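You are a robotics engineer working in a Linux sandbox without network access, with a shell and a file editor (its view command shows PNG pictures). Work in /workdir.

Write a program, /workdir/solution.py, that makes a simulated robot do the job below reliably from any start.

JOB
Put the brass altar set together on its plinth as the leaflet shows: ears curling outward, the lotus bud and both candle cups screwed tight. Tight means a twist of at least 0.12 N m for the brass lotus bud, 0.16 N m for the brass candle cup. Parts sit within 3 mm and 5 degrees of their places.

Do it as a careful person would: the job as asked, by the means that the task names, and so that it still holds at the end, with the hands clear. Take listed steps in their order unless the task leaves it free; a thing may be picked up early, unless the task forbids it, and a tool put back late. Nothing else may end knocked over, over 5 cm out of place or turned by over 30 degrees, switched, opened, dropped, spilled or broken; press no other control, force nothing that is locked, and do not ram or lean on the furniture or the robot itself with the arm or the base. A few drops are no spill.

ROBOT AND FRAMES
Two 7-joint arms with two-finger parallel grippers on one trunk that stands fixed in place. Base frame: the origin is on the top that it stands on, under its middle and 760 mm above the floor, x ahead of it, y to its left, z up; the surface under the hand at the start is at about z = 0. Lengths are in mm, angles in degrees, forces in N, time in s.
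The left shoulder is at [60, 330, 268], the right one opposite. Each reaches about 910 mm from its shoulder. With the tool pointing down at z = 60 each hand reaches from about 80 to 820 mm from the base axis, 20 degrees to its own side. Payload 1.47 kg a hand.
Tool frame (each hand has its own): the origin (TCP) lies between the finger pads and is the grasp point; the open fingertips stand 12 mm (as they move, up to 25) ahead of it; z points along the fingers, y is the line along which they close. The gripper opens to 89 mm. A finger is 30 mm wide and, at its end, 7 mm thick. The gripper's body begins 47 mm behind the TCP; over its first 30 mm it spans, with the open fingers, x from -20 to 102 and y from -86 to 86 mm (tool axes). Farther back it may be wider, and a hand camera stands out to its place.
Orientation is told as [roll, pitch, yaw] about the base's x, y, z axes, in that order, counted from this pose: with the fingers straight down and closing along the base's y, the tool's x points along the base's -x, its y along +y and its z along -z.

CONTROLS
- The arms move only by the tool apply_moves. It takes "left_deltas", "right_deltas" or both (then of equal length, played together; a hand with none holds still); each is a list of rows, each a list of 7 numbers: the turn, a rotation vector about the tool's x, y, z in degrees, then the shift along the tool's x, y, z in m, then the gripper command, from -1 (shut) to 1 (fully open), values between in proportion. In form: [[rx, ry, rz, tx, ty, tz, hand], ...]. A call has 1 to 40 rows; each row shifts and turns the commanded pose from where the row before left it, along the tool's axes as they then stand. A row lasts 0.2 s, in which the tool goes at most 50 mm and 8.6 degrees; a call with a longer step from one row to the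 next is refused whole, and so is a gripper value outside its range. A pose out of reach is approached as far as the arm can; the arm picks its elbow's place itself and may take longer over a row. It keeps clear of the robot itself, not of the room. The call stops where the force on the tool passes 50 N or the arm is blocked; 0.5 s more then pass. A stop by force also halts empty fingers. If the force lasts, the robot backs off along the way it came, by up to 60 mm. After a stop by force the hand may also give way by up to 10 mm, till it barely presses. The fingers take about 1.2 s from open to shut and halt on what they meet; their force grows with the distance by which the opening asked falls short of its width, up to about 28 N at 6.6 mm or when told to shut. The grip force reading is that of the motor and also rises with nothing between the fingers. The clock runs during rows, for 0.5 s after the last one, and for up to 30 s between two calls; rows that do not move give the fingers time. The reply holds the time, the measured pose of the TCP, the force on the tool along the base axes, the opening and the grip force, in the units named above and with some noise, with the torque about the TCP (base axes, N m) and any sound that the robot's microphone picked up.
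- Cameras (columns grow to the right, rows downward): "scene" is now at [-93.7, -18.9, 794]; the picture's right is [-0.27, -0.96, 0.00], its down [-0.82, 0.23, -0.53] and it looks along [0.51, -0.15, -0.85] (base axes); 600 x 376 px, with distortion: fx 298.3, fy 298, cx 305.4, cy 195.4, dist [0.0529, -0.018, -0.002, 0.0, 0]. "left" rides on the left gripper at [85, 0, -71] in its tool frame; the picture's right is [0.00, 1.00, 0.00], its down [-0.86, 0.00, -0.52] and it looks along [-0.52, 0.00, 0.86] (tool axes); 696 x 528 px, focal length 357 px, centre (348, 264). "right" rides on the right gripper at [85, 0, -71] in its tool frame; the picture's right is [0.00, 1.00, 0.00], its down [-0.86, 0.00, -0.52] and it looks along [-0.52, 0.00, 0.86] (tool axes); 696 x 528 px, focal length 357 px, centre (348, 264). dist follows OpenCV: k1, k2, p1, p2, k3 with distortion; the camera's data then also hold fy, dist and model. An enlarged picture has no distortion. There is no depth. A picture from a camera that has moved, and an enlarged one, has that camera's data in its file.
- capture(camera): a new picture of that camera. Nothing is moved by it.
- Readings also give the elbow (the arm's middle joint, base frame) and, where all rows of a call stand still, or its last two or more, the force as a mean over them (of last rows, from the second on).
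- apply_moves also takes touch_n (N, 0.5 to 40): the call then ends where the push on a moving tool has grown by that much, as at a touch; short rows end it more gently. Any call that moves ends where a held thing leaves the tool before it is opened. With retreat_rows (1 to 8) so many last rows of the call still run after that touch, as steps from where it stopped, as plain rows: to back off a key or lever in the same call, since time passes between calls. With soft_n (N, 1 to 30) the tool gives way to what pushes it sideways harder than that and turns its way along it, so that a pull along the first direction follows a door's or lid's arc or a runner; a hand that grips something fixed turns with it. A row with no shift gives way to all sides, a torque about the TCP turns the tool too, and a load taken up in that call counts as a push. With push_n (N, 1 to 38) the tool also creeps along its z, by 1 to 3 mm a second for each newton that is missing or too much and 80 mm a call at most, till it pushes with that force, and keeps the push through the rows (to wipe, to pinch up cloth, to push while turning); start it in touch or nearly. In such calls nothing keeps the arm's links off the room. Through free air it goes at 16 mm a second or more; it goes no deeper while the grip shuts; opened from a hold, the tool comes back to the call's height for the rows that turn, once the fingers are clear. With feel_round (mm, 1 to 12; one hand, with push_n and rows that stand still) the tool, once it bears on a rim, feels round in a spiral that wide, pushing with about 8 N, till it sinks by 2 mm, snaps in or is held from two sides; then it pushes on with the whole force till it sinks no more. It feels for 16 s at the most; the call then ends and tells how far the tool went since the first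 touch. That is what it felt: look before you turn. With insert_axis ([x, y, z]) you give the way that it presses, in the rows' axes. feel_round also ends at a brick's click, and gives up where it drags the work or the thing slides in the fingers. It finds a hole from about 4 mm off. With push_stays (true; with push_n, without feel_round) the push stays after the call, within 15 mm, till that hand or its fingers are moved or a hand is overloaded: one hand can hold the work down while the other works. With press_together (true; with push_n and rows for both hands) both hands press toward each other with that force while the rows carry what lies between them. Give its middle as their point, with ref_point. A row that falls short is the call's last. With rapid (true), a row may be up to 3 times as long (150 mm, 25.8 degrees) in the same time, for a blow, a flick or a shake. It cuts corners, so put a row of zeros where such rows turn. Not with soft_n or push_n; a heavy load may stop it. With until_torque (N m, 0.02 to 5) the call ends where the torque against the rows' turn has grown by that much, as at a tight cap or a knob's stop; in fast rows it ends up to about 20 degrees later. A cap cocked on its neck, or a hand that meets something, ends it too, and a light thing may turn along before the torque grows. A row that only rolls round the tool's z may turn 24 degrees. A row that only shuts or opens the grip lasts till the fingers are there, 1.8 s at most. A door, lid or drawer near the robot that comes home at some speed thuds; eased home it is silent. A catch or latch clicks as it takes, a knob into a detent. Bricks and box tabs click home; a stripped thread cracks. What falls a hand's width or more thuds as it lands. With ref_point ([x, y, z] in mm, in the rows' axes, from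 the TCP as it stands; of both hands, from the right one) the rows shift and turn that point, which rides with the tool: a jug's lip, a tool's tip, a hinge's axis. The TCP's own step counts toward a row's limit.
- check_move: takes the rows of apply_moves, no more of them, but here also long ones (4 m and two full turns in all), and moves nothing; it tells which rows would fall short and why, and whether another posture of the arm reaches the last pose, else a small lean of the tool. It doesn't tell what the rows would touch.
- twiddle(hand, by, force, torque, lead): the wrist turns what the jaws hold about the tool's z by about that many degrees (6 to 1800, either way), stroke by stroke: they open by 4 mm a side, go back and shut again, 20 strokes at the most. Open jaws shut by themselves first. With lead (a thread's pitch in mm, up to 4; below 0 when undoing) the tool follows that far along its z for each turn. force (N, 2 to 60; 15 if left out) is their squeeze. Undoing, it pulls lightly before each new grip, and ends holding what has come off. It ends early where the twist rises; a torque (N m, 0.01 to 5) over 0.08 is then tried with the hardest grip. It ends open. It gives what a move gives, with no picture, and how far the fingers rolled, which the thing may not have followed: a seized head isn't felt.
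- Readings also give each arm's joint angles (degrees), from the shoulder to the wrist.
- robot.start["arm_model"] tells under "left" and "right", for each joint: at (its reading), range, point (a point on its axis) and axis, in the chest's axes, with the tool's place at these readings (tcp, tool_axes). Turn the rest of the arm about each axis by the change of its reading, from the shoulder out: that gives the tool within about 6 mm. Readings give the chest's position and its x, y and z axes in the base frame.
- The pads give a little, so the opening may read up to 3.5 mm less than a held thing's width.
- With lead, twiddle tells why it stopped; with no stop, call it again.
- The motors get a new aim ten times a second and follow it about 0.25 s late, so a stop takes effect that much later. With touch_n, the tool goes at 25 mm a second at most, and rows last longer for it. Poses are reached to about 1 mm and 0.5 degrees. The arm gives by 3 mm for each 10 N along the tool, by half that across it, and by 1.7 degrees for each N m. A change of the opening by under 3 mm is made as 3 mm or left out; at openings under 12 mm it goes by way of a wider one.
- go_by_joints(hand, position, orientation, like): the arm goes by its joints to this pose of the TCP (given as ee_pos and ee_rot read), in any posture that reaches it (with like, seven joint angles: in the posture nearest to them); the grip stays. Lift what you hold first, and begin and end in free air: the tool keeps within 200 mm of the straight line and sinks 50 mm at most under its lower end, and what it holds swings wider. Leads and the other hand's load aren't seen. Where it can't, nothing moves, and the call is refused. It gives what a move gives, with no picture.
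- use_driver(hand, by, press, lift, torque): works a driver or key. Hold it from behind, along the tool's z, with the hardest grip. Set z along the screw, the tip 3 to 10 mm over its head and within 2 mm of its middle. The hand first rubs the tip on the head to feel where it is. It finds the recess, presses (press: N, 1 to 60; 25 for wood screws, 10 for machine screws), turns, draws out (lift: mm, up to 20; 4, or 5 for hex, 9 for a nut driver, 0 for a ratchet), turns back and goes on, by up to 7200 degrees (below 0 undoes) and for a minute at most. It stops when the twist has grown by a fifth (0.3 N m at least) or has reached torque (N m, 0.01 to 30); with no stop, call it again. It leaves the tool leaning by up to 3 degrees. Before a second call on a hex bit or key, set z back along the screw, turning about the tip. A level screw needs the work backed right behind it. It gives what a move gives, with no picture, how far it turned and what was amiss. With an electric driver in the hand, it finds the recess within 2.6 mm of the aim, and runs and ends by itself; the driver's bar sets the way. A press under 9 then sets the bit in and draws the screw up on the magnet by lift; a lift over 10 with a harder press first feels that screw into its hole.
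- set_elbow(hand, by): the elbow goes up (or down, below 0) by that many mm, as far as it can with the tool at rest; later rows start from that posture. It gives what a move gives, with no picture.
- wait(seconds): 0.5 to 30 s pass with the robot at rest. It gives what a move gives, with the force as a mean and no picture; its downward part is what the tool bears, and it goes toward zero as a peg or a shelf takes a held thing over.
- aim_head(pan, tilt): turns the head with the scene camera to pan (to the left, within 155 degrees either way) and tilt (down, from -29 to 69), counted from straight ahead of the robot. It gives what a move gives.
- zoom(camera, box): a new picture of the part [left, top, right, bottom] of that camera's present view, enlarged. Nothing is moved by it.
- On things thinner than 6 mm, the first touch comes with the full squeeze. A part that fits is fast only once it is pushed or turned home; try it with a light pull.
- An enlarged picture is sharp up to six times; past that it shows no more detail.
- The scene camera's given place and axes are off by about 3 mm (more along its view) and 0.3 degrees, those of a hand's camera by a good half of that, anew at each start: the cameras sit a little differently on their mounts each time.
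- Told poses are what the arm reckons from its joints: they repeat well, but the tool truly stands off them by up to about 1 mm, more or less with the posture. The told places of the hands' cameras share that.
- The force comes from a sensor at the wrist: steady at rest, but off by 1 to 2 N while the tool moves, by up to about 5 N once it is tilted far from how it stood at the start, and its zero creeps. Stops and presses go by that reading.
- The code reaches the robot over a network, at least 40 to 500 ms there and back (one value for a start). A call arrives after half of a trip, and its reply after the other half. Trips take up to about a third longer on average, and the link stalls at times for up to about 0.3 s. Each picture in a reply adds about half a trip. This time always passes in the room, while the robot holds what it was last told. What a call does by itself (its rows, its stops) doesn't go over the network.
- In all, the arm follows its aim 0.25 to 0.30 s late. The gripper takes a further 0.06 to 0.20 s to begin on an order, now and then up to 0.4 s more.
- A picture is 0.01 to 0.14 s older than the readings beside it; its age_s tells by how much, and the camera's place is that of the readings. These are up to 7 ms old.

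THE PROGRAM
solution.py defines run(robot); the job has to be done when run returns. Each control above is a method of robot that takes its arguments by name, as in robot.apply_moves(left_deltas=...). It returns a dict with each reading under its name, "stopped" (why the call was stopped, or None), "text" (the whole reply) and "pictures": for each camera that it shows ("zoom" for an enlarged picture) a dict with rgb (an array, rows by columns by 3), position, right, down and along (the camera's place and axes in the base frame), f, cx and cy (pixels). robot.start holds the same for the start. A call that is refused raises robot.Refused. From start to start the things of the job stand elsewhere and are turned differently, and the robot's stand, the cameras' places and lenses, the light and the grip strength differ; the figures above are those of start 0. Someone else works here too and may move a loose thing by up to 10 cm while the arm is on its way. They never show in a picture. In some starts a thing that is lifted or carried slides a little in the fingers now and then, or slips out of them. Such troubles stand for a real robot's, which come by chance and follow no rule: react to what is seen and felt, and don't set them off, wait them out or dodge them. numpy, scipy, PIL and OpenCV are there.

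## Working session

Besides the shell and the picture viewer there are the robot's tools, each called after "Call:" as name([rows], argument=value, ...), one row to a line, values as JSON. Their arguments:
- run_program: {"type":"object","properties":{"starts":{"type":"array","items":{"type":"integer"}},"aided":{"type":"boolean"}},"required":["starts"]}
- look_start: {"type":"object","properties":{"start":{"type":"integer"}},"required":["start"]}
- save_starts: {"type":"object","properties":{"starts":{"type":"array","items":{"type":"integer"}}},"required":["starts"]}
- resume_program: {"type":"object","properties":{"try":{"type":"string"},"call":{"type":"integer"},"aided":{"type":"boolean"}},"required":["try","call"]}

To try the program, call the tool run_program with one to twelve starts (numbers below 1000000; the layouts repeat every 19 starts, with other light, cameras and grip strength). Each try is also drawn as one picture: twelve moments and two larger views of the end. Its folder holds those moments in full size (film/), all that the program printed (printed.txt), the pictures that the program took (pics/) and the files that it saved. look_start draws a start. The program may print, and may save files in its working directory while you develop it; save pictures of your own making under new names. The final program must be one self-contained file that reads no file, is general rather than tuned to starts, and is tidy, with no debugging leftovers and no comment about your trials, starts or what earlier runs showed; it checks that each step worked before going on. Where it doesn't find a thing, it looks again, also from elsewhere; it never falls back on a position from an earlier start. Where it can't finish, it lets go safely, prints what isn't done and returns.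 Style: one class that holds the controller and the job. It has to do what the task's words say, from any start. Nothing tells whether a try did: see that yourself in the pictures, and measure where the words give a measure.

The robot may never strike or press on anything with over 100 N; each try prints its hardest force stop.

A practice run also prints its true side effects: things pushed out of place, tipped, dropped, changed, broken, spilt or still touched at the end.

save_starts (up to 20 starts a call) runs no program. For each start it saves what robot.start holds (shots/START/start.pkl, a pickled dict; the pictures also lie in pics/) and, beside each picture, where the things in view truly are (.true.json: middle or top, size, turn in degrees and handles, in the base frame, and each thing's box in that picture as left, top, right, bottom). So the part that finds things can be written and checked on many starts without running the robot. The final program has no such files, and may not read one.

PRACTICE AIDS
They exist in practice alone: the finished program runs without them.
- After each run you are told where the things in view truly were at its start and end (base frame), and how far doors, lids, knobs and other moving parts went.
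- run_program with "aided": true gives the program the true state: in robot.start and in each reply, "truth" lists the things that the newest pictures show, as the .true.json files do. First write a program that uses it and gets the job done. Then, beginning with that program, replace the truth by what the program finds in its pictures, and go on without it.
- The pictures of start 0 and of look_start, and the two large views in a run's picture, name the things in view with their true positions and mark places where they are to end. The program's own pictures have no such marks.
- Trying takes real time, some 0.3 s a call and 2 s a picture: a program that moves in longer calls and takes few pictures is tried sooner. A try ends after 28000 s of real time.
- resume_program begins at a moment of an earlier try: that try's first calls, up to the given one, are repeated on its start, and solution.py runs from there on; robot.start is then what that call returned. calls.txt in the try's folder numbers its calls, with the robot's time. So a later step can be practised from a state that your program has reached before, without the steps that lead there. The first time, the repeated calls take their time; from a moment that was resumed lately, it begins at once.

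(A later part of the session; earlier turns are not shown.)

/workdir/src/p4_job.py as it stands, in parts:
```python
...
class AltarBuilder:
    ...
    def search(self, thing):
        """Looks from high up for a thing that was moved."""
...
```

```bash
cd /workdir && cat dev/tail.py dev/faults.py dev/lib.py dev/sum.py dev/show.sh dev/ed.py
```

```text
# ================================================================ development only
import pickle, time, traceback, sys
np.set_printoptions(precision=2, suppress=True, linewidth=250)
_log = None
ATTEMPTS = 6
def LOG(*a):
    print(*a, file=_log); _log.flush()
six = lambda T: np.r_[T[:3, 3], turn_of(T)]
_fit, _identify = fit, identify
_quiet = [0]
def fit(thing, views, others, spread, frame=None, reaches=(6, 4, 2, 1, 1)):
    r = _fit(thing, views, others, spread, frame, reaches)
    if not _quiet[0] and sys._getframe(1).f_code.co_name != 'fit_held':
        F = np.eye(4) if frame is None else frame
        LOG('      fit', sys._getframe(1).f_code.co_name, thing.kind, [getattr(v, 'n', -1) for v in views], f'm={r.match:.2f} n={r.count} sw={getattr(r, "swell", 0):.2f} d=', (r.pose - thing.pose)[:3, 3] @ F[:3, :3], turn_of(r.pose @ inv(thing.pose)) @ F[:3, :3], 'at', r.pose[:3, 3])
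    return r
def identify(views, guess, others, level):
    _quiet[0] = 1; r = _identify(views, guess, others, level); _quiet[0] = 0
    LOG('      identify', guess.kind, '->', r.kind, [v.n for v in views], f'm={r.match:.2f} n={r.count} sw={getattr(r, "swell", 0):.2f} tilt={tilt_of(r.pose):.0f} mid', moved(r.pose, SHAPES[r.kind].middle), 'was', middle_of(guess))
    return r
class Dev(AltarBuilder):
    n = 0; calls = 0; seen = []; depth = 0
    def call(self, control, **a):
        try: r = super().call(control, **a)
        except Exception as e: LOG('   REFUSED', control, {k: v for k, v in a.items() if 'deltas' not in k}, e); raise
        finally: self.calls += 1
        h = self.hand.name; s = self.state
        extra = [l for l in r['text'].split('\n') if not l.startswith(('left_', 'right_', 'chest', 'head', 't:', 'stops so', 'right joints allow', 'left joints allow'))]
        rows = len(a.get(h + '_deltas', []))
        LOG(f"   #{self.calls} t={s['t']} {control[:5]}{rows}", *[f'{k}={v}' for k, v in a.items() if isinstance(v, (int, float))], h[0], 'p', *s[h+'_ee_pos'], 'r', *s[h+'_ee_rot'], 'F', *s[h+'_wrist_force'], 'Tz', s[h+'_wrist_torque'][2], 'w', s[h+'_opening'], 'g', round(s[h+'_grasp_force']), 'q', *[round(x) for x in s[h+'_joint angles']], *[e.replace('stopped in row', 'STOP').replace('; the commanded pose is now the measured one', '').replace('the force on the tool changed by as much as was asked', 'touch')[:150] for e in extra])
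        self.watch(r.get('truth', []))
        if control == 'aim_head': self.calls += 1
        return r
    def watch(self, truth):
        mine = None
        if self.held:
            est = middle_of(thing_of(self.held.thing.kind, self.tool() @ self.held.local))
            c = [t for t in truth if t['name'].split()[-1] == self.held.thing.kind and norm(t['centre'] - est) < 50]
            if c:
                mine = min(c, key=lambda t: norm(t['centre'] - est)); loc = moved(inv(self.tool()), mine['centre'])
                if norm(loc - getattr(self.held, 'true', loc)) > 3: LOG('    SLID', self.held.thing.kind, loc - self.held.true, 'tilt', mine['tilt']); self.held.true = loc
                if not hasattr(self.held, 'true'): self.held.true = loc
        last, self.last_truth = getattr(self, 'last_truth', []), [t for t in truth]
        if [t['name'] for t in last] == [t['name'] for t in truth]:
            for a, b in zip(last, truth):
                if b is not mine and norm(np.subtract(a['centre'], b['centre'])) > 5: LOG('    MOVED', a['name'], a['centre'], b['centre'], 'yaw', a['yaw'], b['yaw'], 'tilt', b['tilt'])
    def look(self, at=None, half=0):
        v = super().look(at, half); self.n += 1; self.calls += 1; v.n = self.n
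        truth = self.last_truth = self.robot.last.get('truth', [])
        news = [t for t in truth if not any(o['name'] == t['name'] and norm(np.subtract(o['centre'], t['centre'])) < 1.5 and abs(o['tilt'] - t['tilt']) < 2 for o in self.seen)]
        LOG(f'    look {self.n} #{self.calls}', *([f"[{t['name'].split()[-1]} {t['centre']} y{t['yaw']} t{t['tilt']}]" for t in news] if self.things else []))
        self.seen += news
        pic = list(self.robot.last['pictures'].values())[0]
        cv2.imwrite(f'v{self.n:03d}.png', pic['rgb'][..., ::-1])
        pickle.dump(dict(pic={k: x for k, x in pic.items() if k != 'rgb'}, corr=self.hand.correction, tool=v.tool, hand=self.hand.name, w=float(self.reading('opening')), truth=truth,
                         things=[(t.kind, t.pose) for t in self.standing()], held=[(t.kind, t.pose) for t in v.held], tone=getattr(self.hand, 'tone', None)), open(f'v{self.n:03d}.pkl', 'wb'))
        return v
    def fit_held(self, *a):
        was = self.held.local; r = super().fit_held(*a)
        est = middle_of(thing_of(self.held.thing.kind, self.tool() @ self.held.local)); tr = min(self.last_truth, key=lambda t: norm(t['centre'] - est), default=None)
        LOG('    held' if norm((self.held.local - was)[:3, 3]) < 2 else '    HELD', self.held.thing.kind, self.n, 'd', (self.held.local - was)[:3, 3], round(turn_of(self.held.local @ inv(was))[1], 1), tr and ('err', (tr['centre'] - est) @ self.tool()[:3, :3], 'tilt', tr['tilt'], round(tilt_of(self.tool() @ self.held.local))))
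        return r
def _wrap(name):
    base = getattr(AltarBuilder, name)
    def f(self, *a, **k):
        LOG(' ' * self.depth + '>' + name, *[getattr(x, 'kind', x) for x in a if isinstance(x, (str, int)) or hasattr(x, 'kind')], f'real={time.time() - self.t0:.0f}')
        if name in ('mount', 'survey', 'screw', 'inspect'):
            pickle.dump({k: v for k, v in vars(self).items() if k not in ('robot', 'state', 'survey')}, open(f'{name}_{self.calls}.pkl', 'wb'))
        try: r = base(self, *a, **k)
        except RuntimeError as e: LOG('   !!', name, e); raise
        if name == 'plan': LOG('      plan', r and (round(r.cost, 1), r.hand.name, 'lean', round(180 - tilt_of(a[0].pose @ r.grip)), round(180 - tilt_of(r.goal @ r.grip)), 'goal', r.goal[:3, 3], solve(r.hand.arm, [a[0].pose @ r.grip, r.goal @ r.grip])[0].round().tolist()))
        if name == 'calibrate': LOG('      correction', six(self.hand.correction))
        if name == 'survey': LOG('      things', [(t.kind, middle_of(t).round().tolist(), round(tilt_of(t.pose))) for t in self.things], list(self.built))
        if name == 'stroke': LOG('      twist', r)
        return r
    setattr(Dev, name, f)
for _n in 'survey calibrate mount examine search plan pick hover insert set_down screw stroke show_ear look_at_seat return_to let_go inspect'.split():
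    if hasattr(AltarBuilder, _n): _wrap(_n)
class Spy:
    def __init__(s, r): s.r = r; s.start = r.start; s.Refused = r.Refused
    def __getattr__(s, n):
        def f(**a): s.last = getattr(s.r, n)(**a); return s.last
        return f
def run(robot):
    global _log
    _log = open('log.txt', 'w')
    if robot.start['t'] > 0:
        d = Dev.__new__(Dev); vars(d).update(pickle.load(open(RESUME, 'rb'))); d.robot = Spy(robot); d.state = dict(robot.start); d.trying = None
        s0 = pickle.load(open('/workdir/shots/0/start.pkl', 'rb'))
        for h in d.hands:
            if not hasattr(h, 'lens'): h.lens = view_of(s0['pictures'][h.name], np.eye(4))
        d.call('wait', seconds=0.5)
        d.survey = lambda attempt: attempt and Dev.survey(d, attempt)
        if 'survey' in RESUME: del d.survey
        if 'screw' in RESUME: d.open_to(39)
    else: d = Dev(Spy(robot))
    d.t0 = time.time()
    try: d.run()
    except Exception: LOG(traceback.format_exc()); print(traceback.format_exc()[-500:])
    print('real', round(time.time() - d.t0), 'sim', d.state['t'], 'looks', d.n)

ATTEMPTS = 12
_cruise, _pick = Dev.cruise, Dev.pick
def pick(self, thing, plan):
    if not hasattr(self, 'rng'): self.rng = np.random.default_rng(int(abs(self.robot.start['pictures']['scene']['f']) * 1000) + SEED); self.drops = 0
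    _pick(self, thing, plan)
    self.held.fault = self.drops < 4 and self.rng.random() < CHANCE.get(thing.kind, 0.15)
def cruise(self, goal):
    if self.held and getattr(self.held, 'fault', 0):
        self.drops += 1
        goal = raised(goal, max(self.headroom([goal])[0], 0))
        path = swing(self.hand.arm, self.reading('joint angles'), self.tool(), goal)
        path[:, 2, 3] = np.maximum(path[:, 2, 3], min((path[:, 2, 3] + self.headroom(path)).max(), CRUISE + 90))
        way = list(np.linspace(self.tool(), path[0], 12))[1:] + list(path[1:]); far = np.cumsum([norm((a - b)[:3, 3]) for a, b in zip([self.tool()] + way, way)])
        k = min(np.searchsorted(far, self.rng.uniform(30, 170)), len(way) - 1)
        self.follow([raised(self.tool(), (way[min(k, 10)] - self.tool())[2, 3])] + way[11:k + 1], 25)
        LOG('    SLID INJECT', self.held.thing.kind, self.tool()[:3, 3])
        self.open_to(self.held.width + 14); self.open_to(0)
        self.held.fault = 0
    _cruise(self, goal)
Dev.pick, Dev.cruise = pick, cruise
SEED = 0; CHANCE = dict(candlestick=.3, censer=.4, ear=.35, lid=.5, pan=.35, bud=.15, cup=.15)
import sys,glob,pickle,time
exec(''.join(open('/workdir/src/'+f).read() for f in ('p1_geometry.py','p2_vision.py','p3_motion.py','p4_job.py')))
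np.set_printoptions(precision=2,suppress=True,linewidth=200)
six=lambda T: np.r_[T[:3,3],turn_of(T)]
def load(run,n):
    d=glob.glob(f'/workdir/runs/{run}')[0]; p=pickle.load(open(f'{d}/v{n:03d}.pkl','rb'))
    v=view_of({**p['pic'],'rgb':cv2.imread(f'{d}/v{n:03d}.png')[...,::-1]},p['corr']); v.tool=p['tool']; v.truth=p['truth']; v.n=n; v.hand=p['hand']
    v.blinds=[Record(shape=hand_shape(round(p['w'])).fingers,pose=v.tool)]; v.held=[thing_of(*t) for t in p['held']]; v.things=[thing_of(*t) for t in p['things']]
    v.blind=silhouette(v,v.blinds+v.held,8); v.blind[-30:]=True; v.tone=p['tone']
    if p['tone']: v.materials=materials(v,p['tone'])
    return v
def draw(v,things,others=None,reach=1):
    im=np.clip(v.rgb[...,::-1]*1.4,0,255).astype(np.uint8).copy()
    for t in things:
        P,pl,g,f=edges(v,t,[o for o in (v.things+v.held if others is None else others) if o is not t]+v.blinds,reach)
        for q,a,b in zip(project(v,P),g,f): cv2.circle(im,tuple(np.round(q*16).astype(int)),28,(0,0,255) if not b else (0,255,0) if abs(a)<.3 else (255,255,0) if a<0 else (255,0,255),-1,cv2.LINE_AA,4)
    return im
def mats(v,K=()):
    m=v.materials; im=v.rgb[...,::-1].astype(np.uint8)//2; im[m['table']]+=np.uint8([0,60,0]); im[m['brass']]+=np.uint8([0,120,120]); im[m['rosewood']]+=np.uint8([0,0,120]); im[m['wood']]+=np.uint8([120,0,120]); im[v.blind]+=np.uint8([60,0,0])
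    sl=silhouette(v,K); im[sl^ndimage.binary_dilation(sl)]=255; return im
def grid(ims,n,s):
    while len(ims)%n: ims.append(ims[0]*0)
    cv2.imwrite('/workdir/tmp/a.png',cv2.resize(np.vstack([np.hstack(ims[i:i+n]) for i in range(0,len(ims),n)]),None,fx=s,fy=s,interpolation=cv2.INTER_AREA))
def world(d):
    n=int(d.split('start')[1])%19
    b=AltarBuilder(Record(start=pickle.load(open(f'/workdir/shots/{n}/start.pkl','rb')))); b.things,b.built,b.heights=pickle.load(open(d+'/world.pkl','rb')); return b
def state(f):
    b=AltarBuilder.__new__(AltarBuilder); vars(b).update(pickle.load(open(glob.glob('/workdir/runs/'+f)[0],'rb'))); return b
def upto(b,last):
    for name,seat in SEATS.items():
        t=b.choose(seat.kind)
        if name==last: return t,seat
        t.pose=b.built[seat.host].pose@seat.pose; t.host=b.built[seat.host]; b.built[name]=t
def hmap(b):
    return cv2.applyColorMap(np.clip(relief(b.heights,b.things)[0]*1.2,0,255).astype(np.uint8),cv2.COLORMAP_TURBO)[150:800,150:650].transpose(1,0,2)[::-1,::-1].copy()
import sys,re,glob
# short report of a run: only what is unusual
for d in sys.argv[1:]:
    print('==',d); step=''; tw=[]; nins=0; prev=None
    for l in open(d+'/log.txt'):
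        l=re.sub(' +',' ',l.rstrip()); n=re.search(r'#(\d+)',l); call=n[1] if n else locals().get('call')
        if l.startswith('>mount'): step=l[7:].split(' real')[0]; shown=False
        def P(x): print(f' [{step} #{call}]',x[:230])
        m=re.search(r'fit (\w+) (\w+) (\[.*?\]) m=([\d.]+) n=(\d+) sw=\S+ d= \[(.*?)\] \[(.*?)\]',l)
        if m:
            mt=float(m[4]); dd=max(abs(float(x)) for x in m[6].split())
            if m[1]=='fit_held': pass
            elif mt<0.55 or dd>4: P(l.split(' at ')[0])
        elif 'identify' in l:
            if float(re.search(r'm=([\d.]+)',l)[1])<0.65: P(l)
        elif l.startswith(' twist'): tw.append(round(float(l.split()[1]),2))
        elif 'feel_round' in l or 'REFUSED' in l or '!!' in l or l.startswith(('>search','>survey','>return','Traceback',' File',' SLID',' MOVED',' HELD','>show','>look_at')) or 'Error' in l or 'sound' in l or 'left the tool' in l or ('STOP' in l and 'touch' not in l.split('STOP')[1]) or 'short' in l:
            P(re.sub(r' r -?[\d.]+ -?[\d.]+ -?[\d.]+ F',' F',l))
    print(' twists',[t for t in tw if t>.045],len(tw))
#!/bin/bash
python3 - "$@" <<'P'
import sys,re
run,a,b=sys.argv[1],int(sys.argv[2]),int(sys.argv[3]); w=int(sys.argv[4]) if len(sys.argv)>4 else 150; n=0
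for l in open(f'/workdir/runs/{run}/log.txt'):
    m=re.search(r'#(\d+)',l); n=int(m[1]) if m else n
    if a<=n<=b:
        l=re.sub(' +',' ',l.rstrip())
        if w<=150: l=re.sub(r' q [-\d ]*',' ',re.sub(r' r -?[\d.]+ -?[\d.]+ -?[\d.]+ F',' F',l))
        print(re.sub(r' t=[\d.]+| sw=0.00|; the commanded pose.*| \((right|left) hand\)| real=\d+','',l)[:w])
P
import re
class F:
    def __init__(s,n): s.p={'1':'/workdir/src/p1_geometry.py','2':'/workdir/src/p2_vision.py','3':'/workdir/src/p3_motion.py','4':'/workdir/src/p4_job.py'}.get(str(n),n); s.s=open(s.p).read()
    def rep(s,a,b,n=1):
        assert s.s.count(a)>=1 and (n==0 or s.s.count(a)==n),(s.s.count(a),a); s.s=s.s.replace(a,b); return s.save()
    def span(s,name):
        m=re.search(r'^( *)def '+name+r'\(',s.s,re.M); ind=len(m[1])
        e=re.compile(r'\n\n+ {0,%d}\S'%ind).search(s.s,m.end()); return m.start(),(e.start()+1 if e else len(s.s))
    def fn(s,name,text):
        a,b=s.span(name); s.s=s.s[:a]+text.strip('\n')+'\n'+s.s[b:] if text else s.s[:a]+s.s[b:].lstrip('\n'); return s.save()
    def save(s): open(s.p,'w').write(s.s); return s
if __name__=='__main__':
    import sys
    for name in sys.argv[1:]:
        for n in '4321':
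            f=F(n)
            if re.search(r'def '+name+r'\(',f.s): a,b=f.span(name); print(f.s[a:b]); break
```

```bash
cd /workdir && python3 dev/sum.py runs/022_start22 runs/022_start35 runs/022_start34 runs/022_start32 | cut -c1-190 | awk '!s[$0]++' | head -150; cat dev/plan1.py
```

```text
== runs/022_start22
 [ #None] >survey 0 real=0
 [first candlestick #71]  SLID INJECT candlestick [ 228. -566.9 226.9]
 [first candlestick #72]  MOVED brass candlestick [228.0, -567.0, 184.0] [130.0, -496.0, 19.0] yaw 158.0 -51.0 tilt 100
 [first candlestick #73]  !! examine the candlestick slipped out of the fingers
 [first candlestick #73]  !! hover the candlestick slipped out of the fingers
 [first candlestick #73]  !! insert the candlestick slipped out of the fingers
 [first candlestick #73]  !! mount the candlestick slipped out of the fingers
 [first candlestick #75] >survey 1 real=182
 [first candlestick #101] >look_at_seat first candlestick real=242
 [first candlestick #105]  fit look_at_seat candlestick [33] m=0.32 n=184 sw=0.00 d= [-0.9 -3.76 0.82] [-0.66 -0.24 -0.07]
 [first candlestick #134]  SLID INJECT candlestick [ 251.4 -658.5 202.7]
 [first candlestick #135]  MOVED brass candlestick [127.0, -500.0, 19.0] [113.0, -475.0, 19.0] yaw 18.0 -97.0 tilt 100
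 [first candlestick #135]  MOVED brass candlestick [251.0, -658.0, 160.0] [227.0, -571.0, 19.0] yaw -178.0 -169.0 tilt 100
 [first candlestick #136]  MOVED brass candlestick [113.0, -475.0, 19.0] [105.0, -400.0, 19.0] yaw -97.0 112.0 tilt 100
 [first candlestick #136]  !! examine the candlestick slipped out of the fingers
 [first candlestick #136]  !! hover the candlestick slipped out of the fingers
 [first candlestick #136]  !! insert the candlestick slipped out of the fingers
 [first candlestick #136]  !! mount the candlestick slipped out of the fingers
 [first candlestick #138] >survey 2 real=320
 [first candlestick #174] >look_at_seat first candlestick real=393
 [first candlestick #178]  fit look_at_seat candlestick [54] m=0.35 n=161 sw=0.00 d= [3.03 2.53 0.69] [ 1.08 -0.67 -0.06]
 [first candlestick #182]  !! mount the candlestick cannot be gripped where it lies
 [first candlestick #183] >survey 3 real=419
 [first candlestick #222]  SLID candlestick [-2.62 -0.05 31.48] tilt 44
 [first candlestick #222]  SLID INJECT candlestick [ 222.1 -527.9 113.4]
 [first candlestick #223]  MOVED brass candlestick [226.0, -559.0, 62.0] [220.0, -510.0, 19.0] yaw 166.0 -169.0 tilt 100
 [first candlestick #224]  !! set_down the candlestick slipped out of the fingers
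 [first candlestick #224]  !! mount the candlestick slipped out of the fingers
 [first candlestick #227] >survey 4 real=508
 [first candlestick #259]  fit reach_for candlestick [80] m=0.00 n=0 sw=0.00 d= [0. 0. 0.] [ 0. -0. -0.]
 [first candlestick #270]  SLID candlestick [-13.16 -1.05 29.81] tilt 43
 [first candlestick #270]  SLID INJECT candlestick [ 216.8 -479.3 113.8]
 [first candlestick #271]  MOVED brass candlestick [218.0, -498.0, 63.0] [212.0, -438.0, 19.0] yaw 165.0 -169.0 tilt 100
 [first candlestick #272]  !! set_down the candlestick slipped out of the fingers
 [first candlestick #272]  !! mount the candlestick slipped out of the fingers
 [first candlestick #275] >survey 5 real=611
 [first candlestick #320]  fit reach_for candlestick [99] m=0.00 n=0 sw=0.00 d= [0. 0. 0.] [-0. -0. 0.]
 [first candlestick #323]  !! mount the candlestick cannot be gripped where it lies
 [first candlestick #324] >survey 6 real=714
 [first candlestick #369]  MOVED brass candlestick [590.0, -370.0, 81.0] [589.0, -371.0, 64.0] yaw 119.0 119.0 tilt 6
 [first candlestick #373]  identify candlestick -> candlestick [115] m=0.00 n=173 sw=0.00 tilt=100 mid [ 564.82 -410.5 19.4 ] was [ 564.82 -410.5 19.4 ]
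 [first candlestick #373] >search candlestick real=847
 [second candlestick #406]  !! mount the candlestick cannot be gripped where it lies
 [second candlestick #407] >survey 7 real=921
 [second candlestick #437]  !! mount the candlestick cannot be gripped where it lies
 [second candlestick #438] >survey 8 real=995
 [second candlestick #478]  !! mount the candlestick cannot be gripped where it lies
 [second candlestick #479] >survey 9 real=1083
 [second candlestick #511]  !! mount the candlestick cannot be gripped where it lies
 [second candlestick #512] >survey 10 real=1158
 [second candlestick #542]  !! mount the candlestick cannot be gripped where it lies
 [second candlestick #543] >survey 11 real=1227
 [second candlestick #583]  !! mount the candlestick cannot be gripped where it lies
 twists [] 0
== runs/022_start35
 [ #586] >survey 0 real=0
 [first candlestick #53]  SLID INJECT candlestick [ 345.3 -353.6 171.4]
 [first candlestick #54]  MOVED censer lid [200.0, -409.0, 23.0] [195.0, -413.0, 23.0] yaw -157.0 -152.0 tilt 0
 [first candlestick #54]  MOVED brass candlestick [345.0, -354.0, 128.0] [237.0, -359.0, 19.0] yaw -46.0 -104.0 tilt 100
 [first candlestick #55]  !! examine the candlestick slipped out of the fingers
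 [first candlestick #55]  !! hover the candlestick slipped out of the fingers
 [first candlestick #55]  !! insert the candlestick slipped out of the fingers
 [first candlestick #55]  !! mount the candlestick slipped out of the fingers
 [first candlestick #57] >survey 1 real=122
 [first candlestick #83] >look_at_seat first candlestick real=171
 [first candlestick #87]  fit look_at_seat candlestick [30] m=0.33 n=154 sw=0.00 d= [1.99 2.29 0.66] [ 0.48 -0.29 -0.01]
 [first candlestick #91]  !! mount the candlestick cannot be gripped where it lies
 [first candlestick #92] >survey 2 real=194
 [second candlestick #157]  !! mount the candlestick cannot be gripped where it lies
 [second candlestick #158] >survey 3 real=318
 [second candlestick #190]  !! mount the candlestick cannot be gripped where it lies
 [second candlestick #191] >survey 4 real=385
 [second candlestick #221]  !! mount the candlestick cannot be gripped where it lies
 [second candlestick #222] >survey 5 real=458
 [second candlestick #262]  !! mount the candlestick cannot be gripped where it lies
 [second candlestick #263] >survey 6 real=531
 [second candlestick #295]  !! mount the candlestick cannot be gripped where it lies
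 [second candlestick #296] >survey 7 real=598
 [second candlestick #326]  !! mount the candlestick cannot be gripped where it lies
 [second candlestick #327] >survey 8 real=665
 [second candlestick #367]  !! mount the candlestick cannot be gripped where it lies
 [second candlestick #368] >survey 9 real=746
 [second candlestick #400]  !! mount the candlestick cannot be gripped where it lies
 [second candlestick #401] >survey 10 real=838
 [second candlestick #431]  !! mount the candlestick cannot be gripped where it lies
 [second candlestick #432] >survey 11 real=909
 [second candlestick #472]  !! mount the candlestick cannot be gripped where it lies
== runs/022_start34
 [ #475] >survey 0 real=0
 [second candlestick #77]  SLID INJECT candlestick [ 346.8 -299.4 220.3]
 [second candlestick #78]  MOVED brass candlestick [347.0, -299.0, 177.0] [232.0, -398.0, 19.0] yaw 13.0 -68.0 tilt 100
 [second candlestick #79]  !! examine the candlestick slipped out of the fingers
 [second candlestick #79]  !! hover the candlestick slipped out of the fingers
 [second candlestick #79]  !! insert the candlestick slipped out of the fingers
 [second candlestick #79]  !! mount the candlestick slipped out of the fingers
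 [second candlestick #81] >survey 1 real=176
 [second candlestick #107] >look_at_seat second candlestick real=227
 [second candlestick #111]  fit look_at_seat candlestick [35] m=0.17 n=157 sw=0.00 d= [ 0.26 2.48 -0.4 ] [ 1.01 0.56 -0.02]
 [second candlestick #115]  !! mount the candlestick cannot be gripped where it lies
 [second candlestick #116] >survey 2 real=251
 [second candlestick #162]  !! mount the candlestick cannot be gripped where it lies
 [second candlestick #163] >survey 3 real=339
 [second candlestick #195]  !! mount the candlestick cannot be gripped where it lies
 [second candlestick #196] >survey 4 real=417
 [second candlestick #226]  !! mount the candlestick cannot be gripped where it lies
 [second candlestick #227] >survey 5 real=482
 [second candlestick #274]  !! mount the candlestick cannot be gripped where it lies
 [second candlestick #275] >survey 6 real=567
 [second candlestick #307]  !! mount the candlestick cannot be gripped where it lies
 [second candlestick #308] >survey 7 real=635
 [second candlestick #338]  !! mount the candlestick cannot be gripped where it lies
 [second candlestick #339] >survey 8 real=707
 [second candlestick #379]  !! mount the candlestick cannot be gripped where it lies
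 [second candlestick #380] >survey 9 real=802
 [second candlestick #412]  !! mount the candlestick cannot be gripped where it lies
 [second candlestick #413] >survey 10 real=872
 [second candlestick #448]  MOVED censer lid [194.0, -471.0, 22.0] [192.0, -476.0, 23.0] yaw -57.0 -57.0 tilt 0
 [second candlestick #451]  SLID candlestick [-12.86 0.05 28.76] tilt 44
 [second candlestick #451]  SLID INJECT candlestick [ 209.4 -417.8 112.8]
 [second candlestick #452]  MOVED brass candlestick [224.0, -406.0, 63.0] [176.0, -430.0, 19.0] yaw 5.0 -83.0 tilt 100
 [second candlestick #453]  !! set_down the candlestick slipped out of the fingers
 [second candlestick #453]  !! mount the candlestick slipped out of the fingers
 [second candlestick #456] >survey 11 real=961
 [second candlestick #507]  SLID candlestick [-1.62 5.95 1.73] tilt 16
 [second candlestick #513]  MOVED brass candlestick [253.0, -627.0, 66.0] [244.0, -639.0, 62.0] yaw 5.0 26.0 tilt 0
 [second candlestick #516]  identify candlestick -> candlestick [175] m=0.05 n=158 sw=0.00 tilt=0 mid [ 256.84 -616.59 61.4 ] was [ 260.75 -616.7 61.4 ]
 [second candlestick #516] >search candlestick real=1080
 [censer #558]  SLID INJECT censer [ 165.9 -169.1 173.8]
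 [censer #559]  MOVED brass censer [167.0, -166.0, 115.0] [237.0, -194.0, 40.0] yaw 139.0 111.0 tilt 63
 [censer #560]  !! set_down the censer slipped out of the fingers
 [censer #560]  !! mount the censer slipped out of the fingers
== runs/022_start32
 [ #565] >survey 0 real=0
 [first ear #147]  SLID INJECT ear [161.2 -13.2 148. ]
 [first ear #148]  MOVED brass ear [167.0, -19.0, 132.0] [167.0, -18.0, 44.0] yaw -45.0 -45.0 tilt 1
 [first ear #149]  !! examine the ear slipped out of the fingers
 [first ear #149]  !! hover the ear slipped out of the fingers
 [first ear #149]  !! insert the ear slipped out of the fingers
 [first ear #149]  !! mount the ear slipped out of the fingers
 [first ear #151] >survey 1 real=310
 [first ear #177] >look_at_seat first ear real=354
 [first ear #181]  fit look_at_seat ear [48] m=0.00 n=102 sw=0.00 d= [0. 0. 0.] [ 0. -0. 0.]
 [first ear #197]  HELD ear 52 d [ 1.77 -0.17 17.08] 2.6 ('err', array([-4.06, 0.27, 3.38]), 'tilt', 6, 2)
 [first ear #219]  #219 t=463.3 apply3 push_n=5 feel_round=2 r p 286.4 -136.1 146.5 F -0.9 -1.3 8.2 Tz -0.01 w 6.0 g 28 q 34 -28 4 157 6 52 74 the right tool went since the first touch: [-1.
 [first ear #221]  MOVED brass ear [276.0, -127.0, 110.0] [280.0, -130.0, 113.0] yaw 140.0 140.0 tilt 3
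 [bud #343]  #343 t=698.9 apply8 r p 324.9 -642.5 226.4 F 0.0 0.1 0.0 Tz 0.02 w 0.0 g 11 q -54 -11 4 129 1 62 25 heard: thud STOP 8 (right hand): the held thing left the tool
 [bud #343]  !! examine the bud slipped out of the fingers
 [bud #343]  !! hover the bud slipped out of the fingers
 [bud #343]  !! insert the bud slipped out of the fingers
import sys,glob,pickle,time
import t1
exec(''.join(open('/workdir/src/'+f).read() for f in ('p1_geometry.py','p2_vision.py','p3_motion.py','p4_job.py')))
np.set_printoptions(precision=2,suppress=True,linewidth=200)
import os
for d in sys.argv[1:]:
    n=int(d.split('start')[1])%19
    b=AltarBuilder(Record(start=pickle.load(open(f'/workdir/shots/{n}/start.pkl','rb'))))
    if os.path.exists(d+'/world.pkl'): b.things,b.built,b.heights=pickle.load(open(d+'/world.pkl','rb'))
    else:
        V=t1.survey(d)
        for v in V: v.hand=b.hands[v.hand=='right']; v.held=[]; v.tone=(0,.1)
        b.find_things(V); b.heights=carve(V,b.things)
        for at, radius, _ in b.builder.posts: cv2.circle(b.heights, cell_of(at).astype(int).tolist(), int((radius + 40) / CELL), 0, -1)
        T=pickle.load(open(d+'/truth.pkl','rb'))
        for t in b.things:
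            tr=min(T,key=lambda x:norm(x['centre']-middle_of(t))); k=tr['name'].split()[-1]
            if k!=t.kind and k in look_alikes(t.kind): t.kind=k; t.shape=SHAPES[k]; t.pose=resting(k,RESTS[k][tr['tilt']>20],tr['yaw']+90,(*tr['centre'][:2],0))
        pickle.dump((b.things,b.built,b.heights),open(d+'/world.pkl','wb'))
    out=[];t0=time.time()
    for name,seat in SEATS.items():
        t=b.choose(seat.kind); s=seat.kind[:3]+f'(r{norm((middle_of(t)-b.builder.arm.points[0])[:2]):.0f})'
        p=b.plan_seating(t,seat)
        for _ in range(2):
          if not p or p.cost>38 and t.kind!='ear':
            q=b.plan_standing(t)
            if q:
                s+=f' S{q.cost:.0f}{q.hand.name[0]}:{180-tilt_of(t.pose@q.grip):.0f}/{180-tilt_of(q.goal@q.grip):.0f}'; t.pose=q.goal; p=b.plan_seating(t,seat)
            else: s+=' S!!!'
        s+=f' {p.cost:.0f}{p.hand.name[0]}' if p else ' !!!'
        t.pose=b.built[seat.host].pose@seat.pose; t.host=b.built[seat.host]; b.built[name]=t; out.append(s) if s.count('S')>1 or '!' in s or p.cost>25 or 'l:' in s else 0
    print(n,f'{time.time()-t0:.0f}s',' | '.join(out),flush=True)
```

```bash
cd /workdir && ls runs/022_start22 | grep -v '^v' | head -40; ls start0/pics
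```

```text
calls.txt
film
film.png
log.txt
mount_105.pkl
mount_178.pkl
mount_211.pkl
mount_253.pkl
mount_311.pkl
mount_352.pkl
mount_401.pkl
mount_41.pkl
mount_433.pkl
mount_474.pkl
mount_507.pkl
mount_538.pkl
mount_579.pkl
pics
printed.txt
solution.py
survey_0.pkl
survey_138.pkl
survey_183.pkl
survey_227.pkl
survey_275.pkl
survey_324.pkl
survey_407.pkl
survey_438.pkl
survey_479.pkl
survey_512.pkl
survey_543.pkl
survey_75.pkl
000_left.json
000_left.png
000_right.json
000_right.png
000_scene.json
000_scene.png
```

View /workdir/runs/022_start35/film.png

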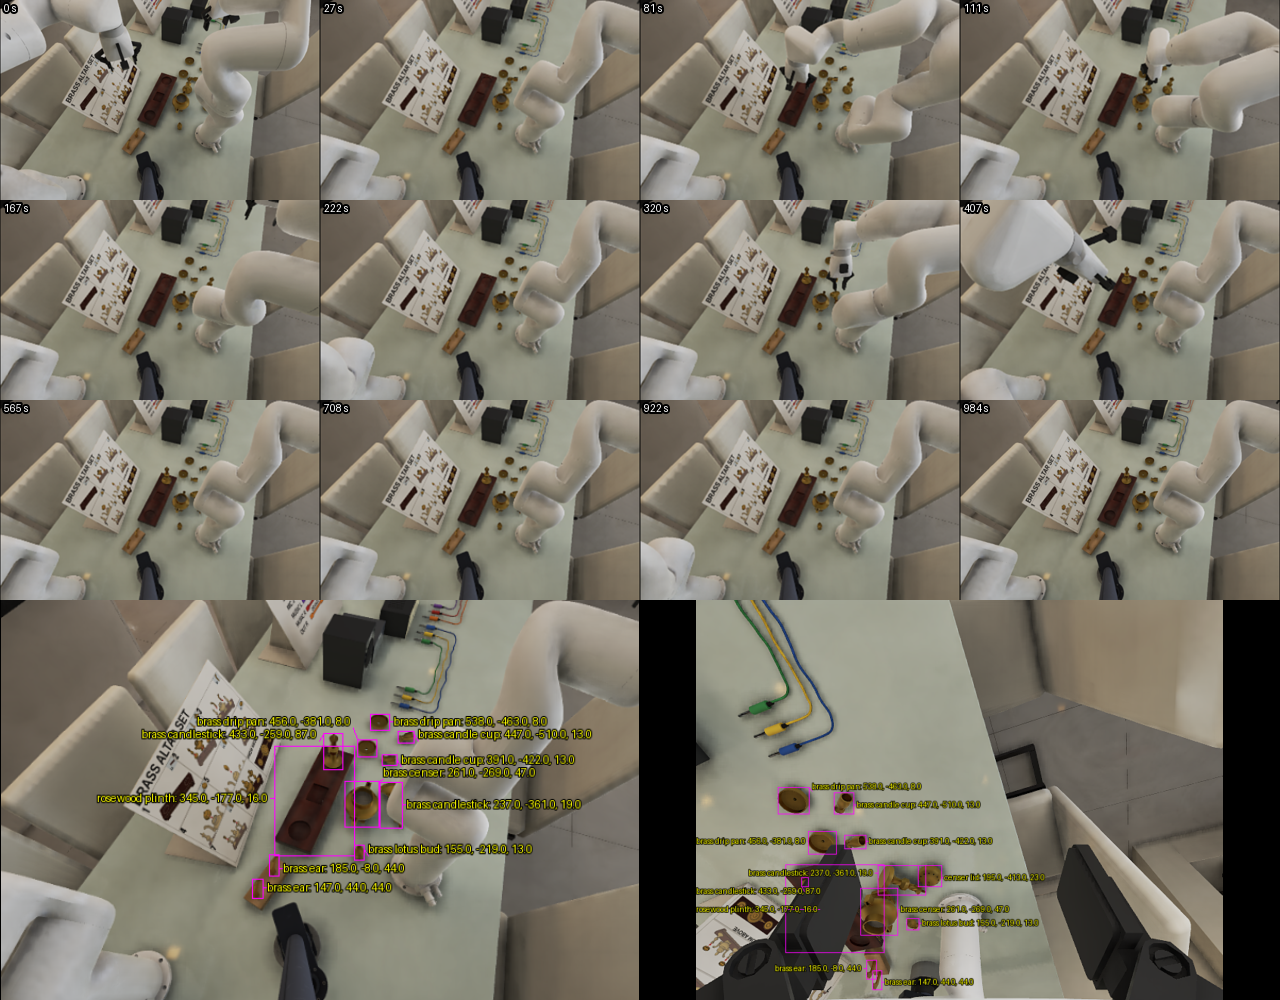

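```bash
cd /workdir && cat > dev/drops.py <<'E'
import re,glob,sys
for d in sorted(sum((glob.glob('/workdir/runs/'+a) for a in sys.argv[1:]),[])):
    try: L=open(d+'/log.txt').read().split('\n')
    except: continue
    for i,l in enumerate(L):
        if '!! mount' in l and 'slipped' in l:
            kind=l.split('the ')[1].split()[0]
            back=L[max(i-12,0):i]; inj=any('INJECT' in b for b in back)
            c=[b for b in back if re.search(r'#\d+ t=',b)][-1]; p=re.search(r' p (\S+ \S+ \S+)',c)[1]; n=re.search(r'#(\d+)',c)[1]
            seen=[]
            for m in L[i-8:i+90]:
                if m.startswith('>mount'): break
                seen+=[x for x in re.findall(r'\['+kind+r' (\[.*?\]) y\S+ t(\d+)\]',m)] 
                if 'MOVED' in m and kind in m: seen.append((re.findall(r'\[.*?\]',m)[1],m.split()[-1]))
            print(d[-11:],'#'+n,'inj ' if inj else 'REAL',kind,p,'->',*[f'{a}t{b}'.replace('.0','').replace(' ','') for a,b in (seen[:1]+seen[-1:])])
E
python3 dev/drops.py '01[4-9]*' '02*'; ./dev/show.sh 022_start32 335 352
```

```text
019_start21 #80 REAL candlestick 212.5 -64.6 220.5 -> [91,-145,20]t99 [91,-145,19]t100
019_start21 #126 REAL candlestick 44.3 -175.4 186.0 -> [17,-188,62]t0 [17,-188,62]t0
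019_start25 #377 REAL bud 517.1 -171.4 71.9 -> [577,-72,12]t90 [577,-72,12]t90
019_start25 #485 REAL bud 527.5 -71.3 328.2 -> [545,-54,22]t47 [1962,-100,-748]t90
019_start27 #505 REAL cup 253.6 -289.7 95.1 -> [209,-209,21]t7 [211,-210,20]t0
019_start28 #390 REAL bud 148.5 -23.9 83.9 -> [116,65,13]t114 [112,77,12]t90
022_start19 #55 inj  candlestick 203.1 -429.8 202.3 -> [308,-376,19]t100 [308,-376,19]t100
022_start19 #245 inj  lid 511.5 -354.6 186.4 -> [508,-355,23]t0 [508,-355,23]t0
022_start19 #303 inj  lid 507.3 -355.1 126.8 -> [503,-355,23]t0 [503,-355,23]t0
022_start19 #518 inj  pan 323.0 -274.1 195.4 -> [321,-282,9]t4 [322,-282,8]t0
022_start22 #73 inj  candlestick 228.1 -567.3 227.0 -> [130,-496,19]t100 [113,-426,62]t0
022_start22 #136 inj  candlestick 251.6 -658.5 203.4 -> [113,-475,19]t100 [227,-571,19]t100
022_start22 #224 inj  candlestick 222.1 -527.9 112.2 -> [220,-510,19]t100 [220,-510,19]t100
022_start22 #272 inj  candlestick 216.6 -479.2 112.7 -> [212,-438,19]t100 [212,-438,19]t100
022_start23 #162 inj  ear 193.3 189.2 165.9 -> [201,181,43]t7 [201,181,43]t7
022_start23 #333 inj  lid 220.2 -129.5 82.0 -> [232,-115,23]t0 [232,-115,23]t0
022_start23 #584 inj  cup 581.9 -422.3 127.9 -> [582,-421,20]t0 [582,-421,20]t0
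022_start32 #149 inj  ear 161.2 -13.1 147.9 -> [167,-18,44]t1 [167,-18,44]t1
022_start32 #343 REAL bud 324.9 -642.5 226.4 -> [-1234,-973,-727]t28 [-1266,-917,-748]t90
022_start34 #79 inj  candlestick 346.7 -299.5 220.7 -> [232,-398,19]t100 [232,-398,19]t100
022_start34 #453 inj  candlestick 209.5 -417.8 112.7 -> [176,-430,19]t100 [176,-430,19]t100
022_start34 #560 inj  censer 165.9 -168.9 173.7 -> [237,-194,40]t63 [237,-194,40]t63
022_start35 #55 inj  candlestick 345.1 -353.5 171.3 -> [237,-359,19]t100 [237,-361,19]t100
022_start37 #188 inj  lid 287.7 -222.8 139.1 -> [289,-229,23]t0 [289,-229,23]t0
022_start37 #416 inj  pan 264.9 -196.1 82.3 -> [255,-211,8]t0 [255,-211,8]t0
022_start37 #468 inj  pan 323.0 -208.0 80.8 -> [313,-203,8]t0 [313,-203,8]t0
022_start37 #559 inj  cup 518.6 -65.0 232.0 -> [397,17,16]t83 [382,40,13]t83
022_start44 #204 inj  lid 512.8 -346.8 107.9 -> [525,-349,23]t0 [525,-349,23]t0
022_start44 #253 inj  lid 524.9 -348.0 192.0 -> [552,-308,23]t0 [552,-308,23]t0
022_start44 #309 inj  lid 552.1 -307.3 125.4 -> [572,-301,23]t0 [572,-301,23]t0
022_start44 #357 inj  lid 572.0 -300.0 110.7 -> [595,-304,23]t0 [595,-304,23]t0
 #335 apply1 r p 323.7 -644.8 117.6 F 0.7 0.2 0.4 Tz 0.02 w 37.2 g 0 
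 #336 apply7 r p 325.1 -643.1 85.2 F 0.3 0.4 0.8 Tz 0.02 w 37.2 g 0 
 #337 apply10 touch_n=5 r p 325.0 -644.9 41.7 F 0.5 0.0 0.2 Tz 0.02 w 37.2 g 0 
 look 77 #338
 fit reach_for bud [77] m=0.71 n=207 d= [-0.46 0.28 -0.13] [0.01 0.01 0. ] at [ 324.54 -643.42 -0.12]
 fit reach_for bud [76, 77] m=0.75 n=419 d= [-0.29 0.16 -0.29] [-0. 0.02 -0. ] at [ 324.71 -643.54 -0.27]
 #339 apply3 touch_n=4 r p 324.5 -642.9 34.7 F 0.5 0.2 0.6 Tz 0.02 w 37.2 g 0 
 #340 apply2 touch_n=4 r p 324.6 -643.0 34.8 F 0.2 0.2 0.5 Tz 0.02 w 37.2 g 0 
>pick bud
 #341 apply1 r p 325.4 -643.2 35.0 F 0.6 -0.1 0.4 Tz 0.02 w 24.8 g 28 
 #342 apply7 r p 325.0 -643.4 57.4 F 0.2 0.3 -0.3 Tz 0.02 w 24.8 g 28 
>insert bud
>hover bud False
>examine lid
 #343 apply8 r p 324.9 -642.5 226.4 F 0.0 0.1 0.0 Tz 0.02 w 0.0 g 11 heard: thud STOP 8: the held thing left the tool
 !! examine the bud slipped out of the fingers
 !! hover the bud slipped out of the fingers
 !! insert the bud slipped out of the fingers
 !! mount the bud slipped out of the fingers
>let_go
 #344 apply1 r p 325.3 -642.7 226.5 F 0.5 0.2 0.3 Tz 0.02 w 12.0 g 0 heard: thud, thud, thud, thud
 MOVED brass lotus bud [84.0, -698.0, -22.0] [-1234.0, -973.0, -727.0] yaw 87.0 85.0 tilt 28
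 #345 apply7 r p 324.9 -642.4 329.8 F 0.6 0.2 0.4 Tz 0.02 w 12.0 g 0 
 MOVED brass lotus bud [-1234.0, -973.0, -727.0] [-1266.0, -917.0, -748.0] yaw 85.0 171.0 tilt 90
>survey 2
 #346 apply2 l p 339.5 814.3 419.4 F 0.6 -0.1 0.0 Tz 0.0 w 88.8 g 0 
 #347 apply3 r p 324.4 -641.9 400.7 F 0.3 0.6 0.4 Tz 0.03 w 76.3 g 0 
 #348 go_by0 r p 274.8 -703.1 420.6 F 0.5 0.2 0.4 Tz 0.02 w 87.6 g 0 
 #349 apply27 touch_n=6 r p 339.9 -815.4 419.9 F 0.3 0.6 0.3 Tz 0.02 w 87.6 g 0 
 #350 go_by0 l p 206.9 -74.0 420.3 F 0.6 0.3 -0.5 Tz -0.05 w 88.8 g 0 
 look 78 #351 [bud [-1266.0, -917.0, -748.0] y171.0 t90]
 #352 go_by0 l p 412.5 83.7 419.7 F 1.0 0.5 0.1 Tz -0.06 w 88.8 g 0 
```

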